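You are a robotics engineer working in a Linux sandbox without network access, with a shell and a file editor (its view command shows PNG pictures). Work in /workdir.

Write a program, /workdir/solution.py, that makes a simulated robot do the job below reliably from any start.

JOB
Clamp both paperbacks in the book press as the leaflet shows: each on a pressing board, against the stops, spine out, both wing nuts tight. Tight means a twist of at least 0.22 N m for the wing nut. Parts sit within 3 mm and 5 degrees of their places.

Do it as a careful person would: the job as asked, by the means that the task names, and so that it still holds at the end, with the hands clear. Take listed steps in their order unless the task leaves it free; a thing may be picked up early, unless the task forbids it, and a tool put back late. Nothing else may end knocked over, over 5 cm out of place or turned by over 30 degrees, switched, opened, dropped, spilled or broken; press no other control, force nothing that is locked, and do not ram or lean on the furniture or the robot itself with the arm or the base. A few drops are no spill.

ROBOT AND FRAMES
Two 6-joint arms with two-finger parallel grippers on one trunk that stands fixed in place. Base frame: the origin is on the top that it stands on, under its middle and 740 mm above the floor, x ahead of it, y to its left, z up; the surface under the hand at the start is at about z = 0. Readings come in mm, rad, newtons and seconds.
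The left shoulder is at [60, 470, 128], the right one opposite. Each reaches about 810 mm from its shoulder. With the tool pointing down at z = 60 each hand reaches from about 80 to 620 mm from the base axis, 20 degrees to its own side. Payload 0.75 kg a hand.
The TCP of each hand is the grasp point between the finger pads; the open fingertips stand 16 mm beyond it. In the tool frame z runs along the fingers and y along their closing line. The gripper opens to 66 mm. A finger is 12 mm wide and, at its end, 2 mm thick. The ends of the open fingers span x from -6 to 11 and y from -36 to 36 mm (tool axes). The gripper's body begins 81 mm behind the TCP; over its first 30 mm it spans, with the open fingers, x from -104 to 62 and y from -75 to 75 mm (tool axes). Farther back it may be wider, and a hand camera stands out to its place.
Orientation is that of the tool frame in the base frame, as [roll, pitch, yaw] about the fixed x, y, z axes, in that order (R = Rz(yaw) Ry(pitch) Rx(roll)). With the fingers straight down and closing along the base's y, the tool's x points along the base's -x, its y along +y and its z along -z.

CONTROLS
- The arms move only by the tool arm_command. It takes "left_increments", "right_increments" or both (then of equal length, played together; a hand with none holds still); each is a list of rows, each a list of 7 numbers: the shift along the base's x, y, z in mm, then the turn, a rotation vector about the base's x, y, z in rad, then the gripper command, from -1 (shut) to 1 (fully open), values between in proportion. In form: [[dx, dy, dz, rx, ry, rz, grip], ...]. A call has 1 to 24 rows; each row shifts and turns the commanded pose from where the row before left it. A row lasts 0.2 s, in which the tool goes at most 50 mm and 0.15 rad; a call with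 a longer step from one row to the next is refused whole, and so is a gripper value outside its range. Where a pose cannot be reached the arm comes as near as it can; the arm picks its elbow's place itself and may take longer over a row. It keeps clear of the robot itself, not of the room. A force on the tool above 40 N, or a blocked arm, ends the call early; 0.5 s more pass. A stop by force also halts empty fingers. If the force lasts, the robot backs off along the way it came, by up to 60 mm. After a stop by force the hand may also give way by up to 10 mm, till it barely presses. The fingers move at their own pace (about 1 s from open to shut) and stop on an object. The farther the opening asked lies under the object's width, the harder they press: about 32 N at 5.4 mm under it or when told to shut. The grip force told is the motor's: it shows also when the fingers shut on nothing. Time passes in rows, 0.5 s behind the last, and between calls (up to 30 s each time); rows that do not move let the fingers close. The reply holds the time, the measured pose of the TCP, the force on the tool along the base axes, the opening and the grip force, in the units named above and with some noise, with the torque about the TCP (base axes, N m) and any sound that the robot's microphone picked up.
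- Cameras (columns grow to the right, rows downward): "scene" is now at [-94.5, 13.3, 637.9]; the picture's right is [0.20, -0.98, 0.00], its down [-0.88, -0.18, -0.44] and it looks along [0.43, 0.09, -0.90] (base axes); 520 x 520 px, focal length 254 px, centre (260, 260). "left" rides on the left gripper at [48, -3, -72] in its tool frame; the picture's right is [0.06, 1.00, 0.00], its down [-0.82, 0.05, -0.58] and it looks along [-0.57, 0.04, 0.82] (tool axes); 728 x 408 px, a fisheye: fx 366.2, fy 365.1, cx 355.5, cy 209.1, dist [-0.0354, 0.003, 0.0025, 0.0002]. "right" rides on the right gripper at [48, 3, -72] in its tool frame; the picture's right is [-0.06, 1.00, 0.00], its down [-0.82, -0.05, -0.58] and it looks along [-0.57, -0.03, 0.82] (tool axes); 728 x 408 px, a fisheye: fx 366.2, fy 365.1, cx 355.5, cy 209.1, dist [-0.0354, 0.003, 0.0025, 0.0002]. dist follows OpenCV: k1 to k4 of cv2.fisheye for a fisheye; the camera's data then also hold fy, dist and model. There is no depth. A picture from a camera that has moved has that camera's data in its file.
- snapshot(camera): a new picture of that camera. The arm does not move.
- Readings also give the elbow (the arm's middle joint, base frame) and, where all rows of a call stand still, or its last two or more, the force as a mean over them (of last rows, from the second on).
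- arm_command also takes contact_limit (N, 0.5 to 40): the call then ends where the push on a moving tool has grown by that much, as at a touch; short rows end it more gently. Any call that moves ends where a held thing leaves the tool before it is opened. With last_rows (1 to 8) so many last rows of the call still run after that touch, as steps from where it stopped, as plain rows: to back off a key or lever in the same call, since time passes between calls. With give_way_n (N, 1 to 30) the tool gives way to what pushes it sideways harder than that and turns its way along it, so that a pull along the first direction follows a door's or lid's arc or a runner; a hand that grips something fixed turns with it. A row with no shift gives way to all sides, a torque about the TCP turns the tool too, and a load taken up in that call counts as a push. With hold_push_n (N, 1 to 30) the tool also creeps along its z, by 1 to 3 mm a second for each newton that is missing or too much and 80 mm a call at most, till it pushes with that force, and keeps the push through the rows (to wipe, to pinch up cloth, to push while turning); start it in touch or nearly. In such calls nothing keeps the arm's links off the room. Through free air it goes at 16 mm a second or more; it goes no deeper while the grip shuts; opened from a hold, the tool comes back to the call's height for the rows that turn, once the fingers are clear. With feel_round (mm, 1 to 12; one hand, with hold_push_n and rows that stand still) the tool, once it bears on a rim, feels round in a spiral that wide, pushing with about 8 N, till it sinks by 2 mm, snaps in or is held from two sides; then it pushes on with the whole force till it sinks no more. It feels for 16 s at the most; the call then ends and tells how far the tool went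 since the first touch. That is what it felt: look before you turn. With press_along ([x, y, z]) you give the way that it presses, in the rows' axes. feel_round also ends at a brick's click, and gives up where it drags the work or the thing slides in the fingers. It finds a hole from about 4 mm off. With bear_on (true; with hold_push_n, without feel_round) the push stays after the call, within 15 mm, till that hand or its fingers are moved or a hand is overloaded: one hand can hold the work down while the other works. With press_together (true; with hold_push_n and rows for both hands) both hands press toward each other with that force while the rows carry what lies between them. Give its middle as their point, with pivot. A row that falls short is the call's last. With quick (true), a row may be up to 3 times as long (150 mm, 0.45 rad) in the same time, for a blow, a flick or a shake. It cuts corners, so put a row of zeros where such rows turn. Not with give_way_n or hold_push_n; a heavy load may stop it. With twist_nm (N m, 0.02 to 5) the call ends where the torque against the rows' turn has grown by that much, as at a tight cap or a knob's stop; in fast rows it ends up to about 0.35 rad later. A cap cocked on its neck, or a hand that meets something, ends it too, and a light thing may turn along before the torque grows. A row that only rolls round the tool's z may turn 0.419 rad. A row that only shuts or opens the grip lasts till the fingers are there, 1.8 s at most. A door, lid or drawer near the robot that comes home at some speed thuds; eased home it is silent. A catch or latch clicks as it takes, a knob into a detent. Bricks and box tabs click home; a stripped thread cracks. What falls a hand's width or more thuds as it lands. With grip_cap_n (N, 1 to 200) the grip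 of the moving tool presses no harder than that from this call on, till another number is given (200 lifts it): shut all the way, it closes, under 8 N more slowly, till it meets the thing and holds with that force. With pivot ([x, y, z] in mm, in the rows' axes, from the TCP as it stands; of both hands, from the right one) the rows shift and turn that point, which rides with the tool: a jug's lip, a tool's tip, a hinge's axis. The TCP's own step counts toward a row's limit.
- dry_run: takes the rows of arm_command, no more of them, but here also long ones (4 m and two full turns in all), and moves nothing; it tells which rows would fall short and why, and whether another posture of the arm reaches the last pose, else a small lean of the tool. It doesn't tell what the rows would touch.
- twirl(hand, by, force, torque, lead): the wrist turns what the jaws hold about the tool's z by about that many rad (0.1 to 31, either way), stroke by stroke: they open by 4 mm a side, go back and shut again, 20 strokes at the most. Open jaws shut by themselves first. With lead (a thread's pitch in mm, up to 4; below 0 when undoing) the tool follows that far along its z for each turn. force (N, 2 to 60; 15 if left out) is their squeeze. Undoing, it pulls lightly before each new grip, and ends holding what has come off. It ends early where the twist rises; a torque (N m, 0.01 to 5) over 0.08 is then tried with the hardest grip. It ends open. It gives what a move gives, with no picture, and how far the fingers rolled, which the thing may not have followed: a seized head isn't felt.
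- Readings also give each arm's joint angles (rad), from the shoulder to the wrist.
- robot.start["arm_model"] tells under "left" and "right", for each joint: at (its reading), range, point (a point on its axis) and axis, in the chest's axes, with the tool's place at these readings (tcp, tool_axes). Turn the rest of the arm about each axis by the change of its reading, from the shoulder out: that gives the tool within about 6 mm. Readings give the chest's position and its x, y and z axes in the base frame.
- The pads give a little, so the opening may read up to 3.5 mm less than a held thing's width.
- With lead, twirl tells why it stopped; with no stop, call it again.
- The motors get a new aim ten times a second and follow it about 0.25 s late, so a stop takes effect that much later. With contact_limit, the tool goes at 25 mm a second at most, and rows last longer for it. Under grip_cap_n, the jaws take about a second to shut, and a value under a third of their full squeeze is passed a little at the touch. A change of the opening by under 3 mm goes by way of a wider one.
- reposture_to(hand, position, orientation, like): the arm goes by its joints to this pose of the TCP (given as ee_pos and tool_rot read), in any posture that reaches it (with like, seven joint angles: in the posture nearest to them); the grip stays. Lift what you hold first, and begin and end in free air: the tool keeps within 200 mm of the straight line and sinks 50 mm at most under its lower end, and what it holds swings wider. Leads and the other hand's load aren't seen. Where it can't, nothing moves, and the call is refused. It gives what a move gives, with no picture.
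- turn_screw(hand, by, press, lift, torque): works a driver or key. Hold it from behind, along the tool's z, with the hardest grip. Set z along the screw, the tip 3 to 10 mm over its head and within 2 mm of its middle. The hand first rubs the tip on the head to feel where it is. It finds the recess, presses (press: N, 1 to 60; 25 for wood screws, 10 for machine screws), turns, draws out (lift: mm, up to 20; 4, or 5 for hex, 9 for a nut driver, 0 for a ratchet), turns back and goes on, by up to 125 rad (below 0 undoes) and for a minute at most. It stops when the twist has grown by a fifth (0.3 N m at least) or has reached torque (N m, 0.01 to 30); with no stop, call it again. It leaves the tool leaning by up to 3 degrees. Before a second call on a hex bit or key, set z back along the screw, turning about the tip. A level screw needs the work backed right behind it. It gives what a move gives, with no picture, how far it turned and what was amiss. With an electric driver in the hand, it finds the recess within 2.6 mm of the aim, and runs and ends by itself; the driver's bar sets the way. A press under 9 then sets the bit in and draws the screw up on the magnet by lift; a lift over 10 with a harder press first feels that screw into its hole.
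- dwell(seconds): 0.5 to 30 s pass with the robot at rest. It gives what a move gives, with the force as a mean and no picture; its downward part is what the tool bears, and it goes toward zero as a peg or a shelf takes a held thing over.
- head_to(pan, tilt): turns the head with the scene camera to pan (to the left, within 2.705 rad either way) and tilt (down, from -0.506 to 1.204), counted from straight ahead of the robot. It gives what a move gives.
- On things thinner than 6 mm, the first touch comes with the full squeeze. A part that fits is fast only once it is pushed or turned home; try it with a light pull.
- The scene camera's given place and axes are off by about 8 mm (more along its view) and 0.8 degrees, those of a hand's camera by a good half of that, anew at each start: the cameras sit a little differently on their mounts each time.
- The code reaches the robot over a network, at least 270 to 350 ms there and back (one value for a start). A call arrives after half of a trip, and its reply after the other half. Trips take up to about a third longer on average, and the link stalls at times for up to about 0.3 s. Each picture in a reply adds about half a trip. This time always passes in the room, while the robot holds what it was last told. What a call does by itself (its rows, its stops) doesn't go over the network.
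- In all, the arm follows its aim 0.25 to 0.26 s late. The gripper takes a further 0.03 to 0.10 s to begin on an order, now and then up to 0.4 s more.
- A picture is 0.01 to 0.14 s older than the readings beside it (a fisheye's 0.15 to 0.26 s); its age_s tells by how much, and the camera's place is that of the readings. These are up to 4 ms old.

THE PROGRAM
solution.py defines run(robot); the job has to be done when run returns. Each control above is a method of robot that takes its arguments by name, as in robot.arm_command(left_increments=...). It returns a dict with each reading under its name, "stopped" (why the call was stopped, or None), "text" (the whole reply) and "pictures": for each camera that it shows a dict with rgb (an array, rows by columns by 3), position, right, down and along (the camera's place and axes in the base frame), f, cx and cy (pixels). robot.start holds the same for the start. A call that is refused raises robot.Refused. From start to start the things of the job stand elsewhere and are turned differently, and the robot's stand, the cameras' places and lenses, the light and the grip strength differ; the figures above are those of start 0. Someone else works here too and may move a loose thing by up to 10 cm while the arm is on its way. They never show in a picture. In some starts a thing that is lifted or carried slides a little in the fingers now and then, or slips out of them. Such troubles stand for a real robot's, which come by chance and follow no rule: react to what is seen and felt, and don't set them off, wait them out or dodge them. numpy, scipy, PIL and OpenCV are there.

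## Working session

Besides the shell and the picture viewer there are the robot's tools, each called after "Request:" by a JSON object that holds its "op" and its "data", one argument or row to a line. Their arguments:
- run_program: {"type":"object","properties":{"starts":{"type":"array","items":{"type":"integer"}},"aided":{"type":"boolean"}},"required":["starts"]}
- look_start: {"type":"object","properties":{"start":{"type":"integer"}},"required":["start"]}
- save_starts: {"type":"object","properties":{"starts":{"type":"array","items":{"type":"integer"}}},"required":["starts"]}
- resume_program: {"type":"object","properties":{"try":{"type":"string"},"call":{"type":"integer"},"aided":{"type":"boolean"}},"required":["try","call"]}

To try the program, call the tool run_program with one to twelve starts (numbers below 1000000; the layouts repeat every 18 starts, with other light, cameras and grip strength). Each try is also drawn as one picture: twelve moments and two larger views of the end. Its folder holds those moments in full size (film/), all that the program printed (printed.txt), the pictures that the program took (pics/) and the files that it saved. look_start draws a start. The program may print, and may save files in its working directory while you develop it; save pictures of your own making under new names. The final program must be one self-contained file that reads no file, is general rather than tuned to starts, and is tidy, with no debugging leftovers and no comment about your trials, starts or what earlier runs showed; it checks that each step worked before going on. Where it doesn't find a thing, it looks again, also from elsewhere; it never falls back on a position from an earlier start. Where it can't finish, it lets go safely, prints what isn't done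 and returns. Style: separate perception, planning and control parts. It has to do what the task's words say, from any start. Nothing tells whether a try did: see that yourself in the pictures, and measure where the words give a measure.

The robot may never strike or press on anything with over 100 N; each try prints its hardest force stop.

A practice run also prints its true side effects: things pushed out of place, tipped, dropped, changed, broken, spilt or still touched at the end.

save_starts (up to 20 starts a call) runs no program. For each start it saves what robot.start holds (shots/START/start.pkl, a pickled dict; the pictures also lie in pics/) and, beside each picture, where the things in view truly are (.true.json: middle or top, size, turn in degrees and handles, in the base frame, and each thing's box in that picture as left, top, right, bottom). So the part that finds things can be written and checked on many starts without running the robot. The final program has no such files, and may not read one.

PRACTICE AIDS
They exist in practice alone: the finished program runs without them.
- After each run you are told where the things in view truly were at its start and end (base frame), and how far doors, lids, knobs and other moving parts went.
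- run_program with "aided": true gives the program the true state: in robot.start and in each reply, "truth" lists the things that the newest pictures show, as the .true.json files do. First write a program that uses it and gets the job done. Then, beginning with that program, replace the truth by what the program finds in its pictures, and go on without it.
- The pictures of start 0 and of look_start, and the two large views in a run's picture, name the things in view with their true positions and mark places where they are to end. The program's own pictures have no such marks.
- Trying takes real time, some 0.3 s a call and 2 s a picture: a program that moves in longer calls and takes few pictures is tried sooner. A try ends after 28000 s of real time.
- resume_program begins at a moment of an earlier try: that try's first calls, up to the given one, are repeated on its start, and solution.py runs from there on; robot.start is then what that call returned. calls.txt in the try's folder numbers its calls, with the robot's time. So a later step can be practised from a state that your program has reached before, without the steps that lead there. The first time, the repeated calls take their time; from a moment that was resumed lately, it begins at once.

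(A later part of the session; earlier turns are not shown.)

Request:
{"op": "run_program", "data": {
  "starts": [0],
  "aided": true
}}

```text
start 0: the program ran to its end; ended at 28 s after 15 calls; force stops 0; side effects: none; picture: runs/006_start0/film.png
truly, at the start (base frame, mm): press base middle [178.0, 136.0, 67.0], turned -178.0 degrees; pressing board middle [237.0, 388.0, 27.0], turned -94.0 degrees; green paperback middle [348.0, -121.0, 61.0], turned -93.0 degrees; pressing board middle [355.0, 379.0, 27.0], turned -94.0 degrees; pink paperback middle [345.0, -176.0, 61.0], turned -93.0 degrees; press platen middle [201.0, -199.0, 43.0], turned -93.0 degrees; wing nut middle [300.0, -273.0, 20.0], turned 11.0 degrees; wing nut middle [396.0, -305.0, 20.0], turned -133.0 degrees; press parts holder middle [289.0, -204.0, 15.0], turned -93.0 degrees; book press leaflet middle [556.0, -6.0, 133.0], turned -93.0 degrees; chalk packet middle [630.0, -385.0, 70.0], turned -93.0 degrees; eraser packet middle [630.0, -385.0, 42.0], turned -88.0 degrees; staple packet middle [630.0, -385.0, 14.0], turned -91.0 degrees; book pocket packet middle [610.0, -505.0, 85.0], turned -88.0 degrees; board rest middle [296.0, 384.0, 11.0], turned -94.0 degrees; carbon paper packet middle [610.0, -505.0, 51.0], turned -91.0 degrees
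truly, at the end (base frame, mm): press base middle [224.0, 117.0, 67.0], turned -166.0 degrees; pressing board middle [237.0, 388.0, 27.0], turned -94.0 degrees; green paperback middle [348.0, -121.0, 61.0], turned -93.0 degrees; pressing board middle [355.0, 379.0, 27.0], turned -94.0 degrees; pink paperback middle [345.0, -176.0, 61.0], turned -93.0 degrees; press platen middle [201.0, -199.0, 43.0], turned -93.0 degrees; wing nut middle [300.0, -273.0, 20.0], turned 11.0 degrees; wing nut middle [396.0, -305.0, 20.0], turned -133.0 degrees; press parts holder middle [289.0, -204.0, 15.0], turned -93.0 degrees; book press leaflet middle [556.0, -6.0, 133.0], turned -93.0 degrees; chalk packet middle [630.0, -385.0, 70.0], turned -93.0 degrees; eraser packet middle [630.0, -385.0, 42.0], turned -88.0 degrees; board rest middle [296.0, 384.0, 11.0], turned -94.0 degrees; staple packet middle [630.0, -385.0, 14.0], turned -91.0 degrees; book pocket packet middle [610.0, -505.0, 85.0], turned -88.0 degrees; carbon paper packet middle [610.0, -505.0, 51.0], turned -91.0 degrees
 [1.152, 0.229, 0.0, 1.384, 0.021, 1.566, -0.412]
arm_command  real 2.0 t 6.8 stopped None []
   left cmd [222.8  88.6  72. ] err [-1.7  1.5  8.8] [-0.4  1.   0.3] F [1.8, -2.0, 5.6] gap 66.0 q [1.161, 0.272, 0.0, 1.71, 0.021, 1.159, -0.415]
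arm_command grip real 2.2 t 8.8 stopped None []
snapshot  real 2.0 t None stopped None ['left']
arm_command  real 1.4 t 10.9 stopped None []
   left cmd [232.8  88.6  72. ] err [-9.6  2.   8. ] [-0.4  1.6 -0.4] F [-12.8, 15.1, 2.9] gap 9.3 q [1.152, 0.278, 0.0, 1.707, 0.031, 1.164, -0.44]
[([178.0, 136.0, 67.0], -178.0, 0)]
arm_command  real 1.3 t 12.6 stopped None []
   left cmd [242.8  88.6  72. ] err [-19.2   1.6   8.1] [ 0.1  2.7 -1.3] F [-21.3, 19.9, 4.0] gap 9.3 q [1.145, 0.288, 0.0, 1.691, 0.044, 1.185, -0.466]
[([178.0, 136.0, 67.0], -178.0, 0)]
arm_command  real 2.2 t 14.2 stopped None []
   left cmd [252.8  88.6  72. ] err [-21.8   0.4   7.7] [ 0.   2.9 -1.5] F [-22.8, 18.3, 3.8] gap 8.1 q [1.127, 0.302, 0.0, 1.672, 0.049, 1.192, -0.489]
[([184.0, 132.0, 67.0], -176.0, 0)]
arm_command  real 2.2 t 15.9 stopped None []
   left cmd [262.8  88.6  72. ] err [-23.6  -1.7   7.5] [-0.2  3.  -1.7] F [-22.8, 15.0, 6.3] gap 8.1 q [1.11, 0.318, 0.0, 1.649, 0.052, 1.197, -0.511]
[([191.0, 128.0, 67.0], -174.0, 0)]
arm_command  real 2.5 t 17.5 stopped None []
   left cmd [272.8  88.6  72. ] err [-22.9  -3.8   7.4] [-0.4  3.  -1.6] F [-24.2, 17.4, 3.0] gap 8.0 q [1.091, 0.335, 0.0, 1.62, 0.052, 1.206, -0.529]
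[([199.0, 124.0, 67.0], -172.0, 0)]
arm_command  real 1.9 t 19.1 stopped None []
   left cmd [282.8  88.6  72. ] err [-24.   -4.6   7.3] [-0.6  3.1 -1.6] F [-23.0, 13.3, 3.0] gap 8.0 q [1.072, 0.351, 0.0, 1.597, 0.054, 1.213, -0.548]
[([207.0, 121.0, 67.0], -170.0, 0)]
arm_command  real 2.7 t 20.9 stopped None []
   left cmd [292.8  88.6  72. ] err [-23.3  -4.5   7.4] [-0.6  3.  -1.5] F [-22.4, 12.2, 2.5] gap 8.0 q [1.049, 0.365, 0.0, 1.574, 0.054, 1.222, -0.567]
[([216.0, 119.0, 67.0], -168.0, 0)]
arm_command  real 2.2 t 22.6 stopped None []
   left cmd [302.8  88.6  72. ] err [-24.1  -5.    7.5] [-0.5  3.1 -1.6] F [-23.3, 12.4, 3.4] gap 8.0 q [1.033, 0.382, 0.0, 1.546, 0.054, 1.234, -0.585]
[([224.0, 117.0, 67.0], -166.0, 0)]
arm_command grip real 2.5 t 25.2 stopped None []
arm_command  real 2.3 t 27.1 stopped None []
   left cmd [302.8  88.6 192. ] err [ -1.6   0.8 -12.4] [ 1.6  2.8 -0.2] F [-0.6, -0.6, -8.9] gap 65.9 q [0.995, 0.358, 0.0, 1.244, 0.024, 1.59, -0.579]
snapshot  real 1.2 t None stopped None ['scene']
```

```bash
cd /workdir; ls; ls src dev runs; cat src/a_geom.py; cat dev/xlib.py
```

```text
dev
pics
runs
shots
solution.py
src
start0
tab.py
dev:
c1.pkl
c1.py
c2.pkl
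c2.py
c3.py
c4.py
c5.pkl
c5.py
c6.py
k1.py
k2.py
k3.py
kin0.py
mont.py
vis0.py
x1.py
x2.py
x3.py
x4.py
xlib.py

runs:
002_start1
003_start0
004_start0
005_start0
006_start0

src:
a_geom.py
import itertools

import cv2
import numpy as np
from scipy.spatial.transform import Rotation

DEG = np.pi / 180
X, Y, Z = np.eye(3)
HANDS = ("left", "right")


# ============================================================================
# Geometry: poses are 4 x 4 matrices, lengths mm, angles rad
# ============================================================================

def shift(*vector):
    pose = np.eye(4)
    pose[:3, 3] = vector[0] if len(vector) == 1 else vector
    return pose


def turn(rotation_vector, about=(0, 0, 0)):
    pose = np.eye(4)
    pose[:3, :3] = cv2.Rodrigues(np.array(rotation_vector, float))[0]
    pose[:3, 3] = about - pose[:3, :3] @ about
    return pose


def from_axes(x, y, z, origin):
    pose = np.eye(4)
    pose[:3] = np.column_stack([x, y, z, origin])
    return pose


def inverse(pose):
    result = np.eye(4)
    result[:3, :3] = pose[:3, :3].T
    result[:3, 3] = -pose[:3, :3].T @ pose[:3, 3]
    return result


def carry(pose, points):
    return np.asarray(points, float) @ pose[:3, :3].T + pose[:3, 3]


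def rotation_of(pose):
    return Rotation.from_matrix(pose[:3, :3]).as_rotvec()


def from_twist(twist):
    return shift(twist[:3]) @ turn(twist[3:])


def to_twist(pose):
    return np.concatenate([pose[:3, 3], rotation_of(pose)])


def adjoint(pose):
    """Matrix that takes a twist from a pose's own frame to its parent's."""
    result = np.zeros((6, 6))
    result[:3, :3] = result[3:, 3:] = pose[:3, :3]
    result[:3, 3:] = np.cross(pose[:3, 3], pose[:3, :3].T).T
    return result


def spread(mm, degrees, frame=None):
    """Covariance of a twist with these deviations along and about a frame's axes."""
    sigma = np.concatenate([np.broadcast_to(mm, 3), np.broadcast_to(degrees, 3) * DEG])
    root = np.diag(sigma) if frame is None else adjoint(frame) * sigma
    return root @ root.T


def unit(vectors):
    vectors = np.asarray(vectors, float)
    return vectors / np.maximum(np.linalg.norm(vectors, axis=-1, keepdims=True), 1e-9)


def wrap(angle, period=2 * np.pi):
    return (angle + period / 2) % period - period / 2


def yaw_of(pose):
    return np.arctan2(pose[1, 0], pose[0, 0])


def flat(x, y, z, yaw):
    return shift(x, y, z) @ turn(yaw * Z)


def levelled(pose, height=None):
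    return flat(pose[0, 3], pose[1, 3], pose[2, 3] if height is None else height, yaw_of(pose))


def angle_between(a, b):
    return np.arccos(np.clip(unit(a) @ unit(b), -1, 1))


def blend(a, b, share):
    """The pose that share of the straight way from a to b."""
    pose = turn(share * rotation_of(b @ inverse(a))) @ a
    pose[:3, 3] = (1 - share) * a[:3, 3] + share * b[:3, 3]
    return pose


def separation(a, b):
    """Distance and angle between two poses."""
    return np.linalg.norm(a[:3, 3] - b[:3, 3]), np.linalg.norm(rotation_of(a @ inverse(b)))


import numpy as np, pickle, time
from scipy.spatial.transform import Rotation as Rot
def rv(v): return Rot.from_rotvec(np.asarray(v,float)).as_matrix()
def Rz(a): return rv([0,0,a])
def Ry(a): return rv([0,a,0])
def Rx(a): return rv([a,0,0])
DOWN=np.diag([-1.,1,-1])
D=np.pi/180
LOG=[]
class Bot:
    def __init__(s,robot):
        s.r=robot; s.last=robot.start
        s.cmd={h:s.pose(h) for h in('left','right')}
        s.g={'left':1.,'right':1.}
    def pose(s,h):
        return np.array(s.last[h+'_ee_pos'],float),Rot.from_euler('xyz',s.last[h+'_tool_rot']).as_matrix()
    def call(s,name,tag='',**k):
        t=time.time()
        r=getattr(s.r,name)(**k)
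        if 'left_ee_pos' in r: s.last=r
        LOG.append((name,tag,k,r,{h:(s.cmd[h][0].copy(),s.cmd[h][1].copy()) for h in s.cmd}))
        print(name,tag,'real %.1f'%(time.time()-t),'t',r.get('time_s'),'stopped',r.get('stopped'),list(r.get('pictures',{})))
        return r
    def move(s,h,p,R,step=30,rot=.1,tail=1,tag='',**k):
        p0,R0=s.cmd[h]; p=np.array(p,float)
        d=p-p0; w=Rot.from_matrix(R@R0.T).as_rotvec()
        n=int(max(1,np.ceil(np.linalg.norm(d)/step),np.ceil(np.linalg.norm(w)/rot)))
        rows=[[*map(float,d/n),*map(float,w/n),s.g[h]]]*n+[[0,0,0,0,0,0,s.g[h]]]*tail
        s.cmd[h]=(p,R)
        for i in range(0,len(rows),24):
            r=s.call('arm_command',tag,**{h+'_increments':rows[i:i+24]},**k)
            if r['stopped']: break
        q,Q=s.pose(h)
        print('  ',h,'cmd',p.round(1),'err',(q-p).round(1),(Rot.from_matrix(Q@R.T).as_rotvec()/D).round(1),'F',r[h+'_contact_force'],'gap',r[h+'_finger_gap'],'q',r[h+'_joint angles'])
        return r
    def grip(s,h,g,**k):
        s.g[h]=g
        return s.call('arm_command','grip',**{h+'_increments':[[0,0,0,0,0,0,g]]},**k)
    def snap(s,c,tag=''):
        return s.call('snapshot',tag,camera=c)
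def save():
    pickle.dump(LOG,open('log.pkl','wb'))
```

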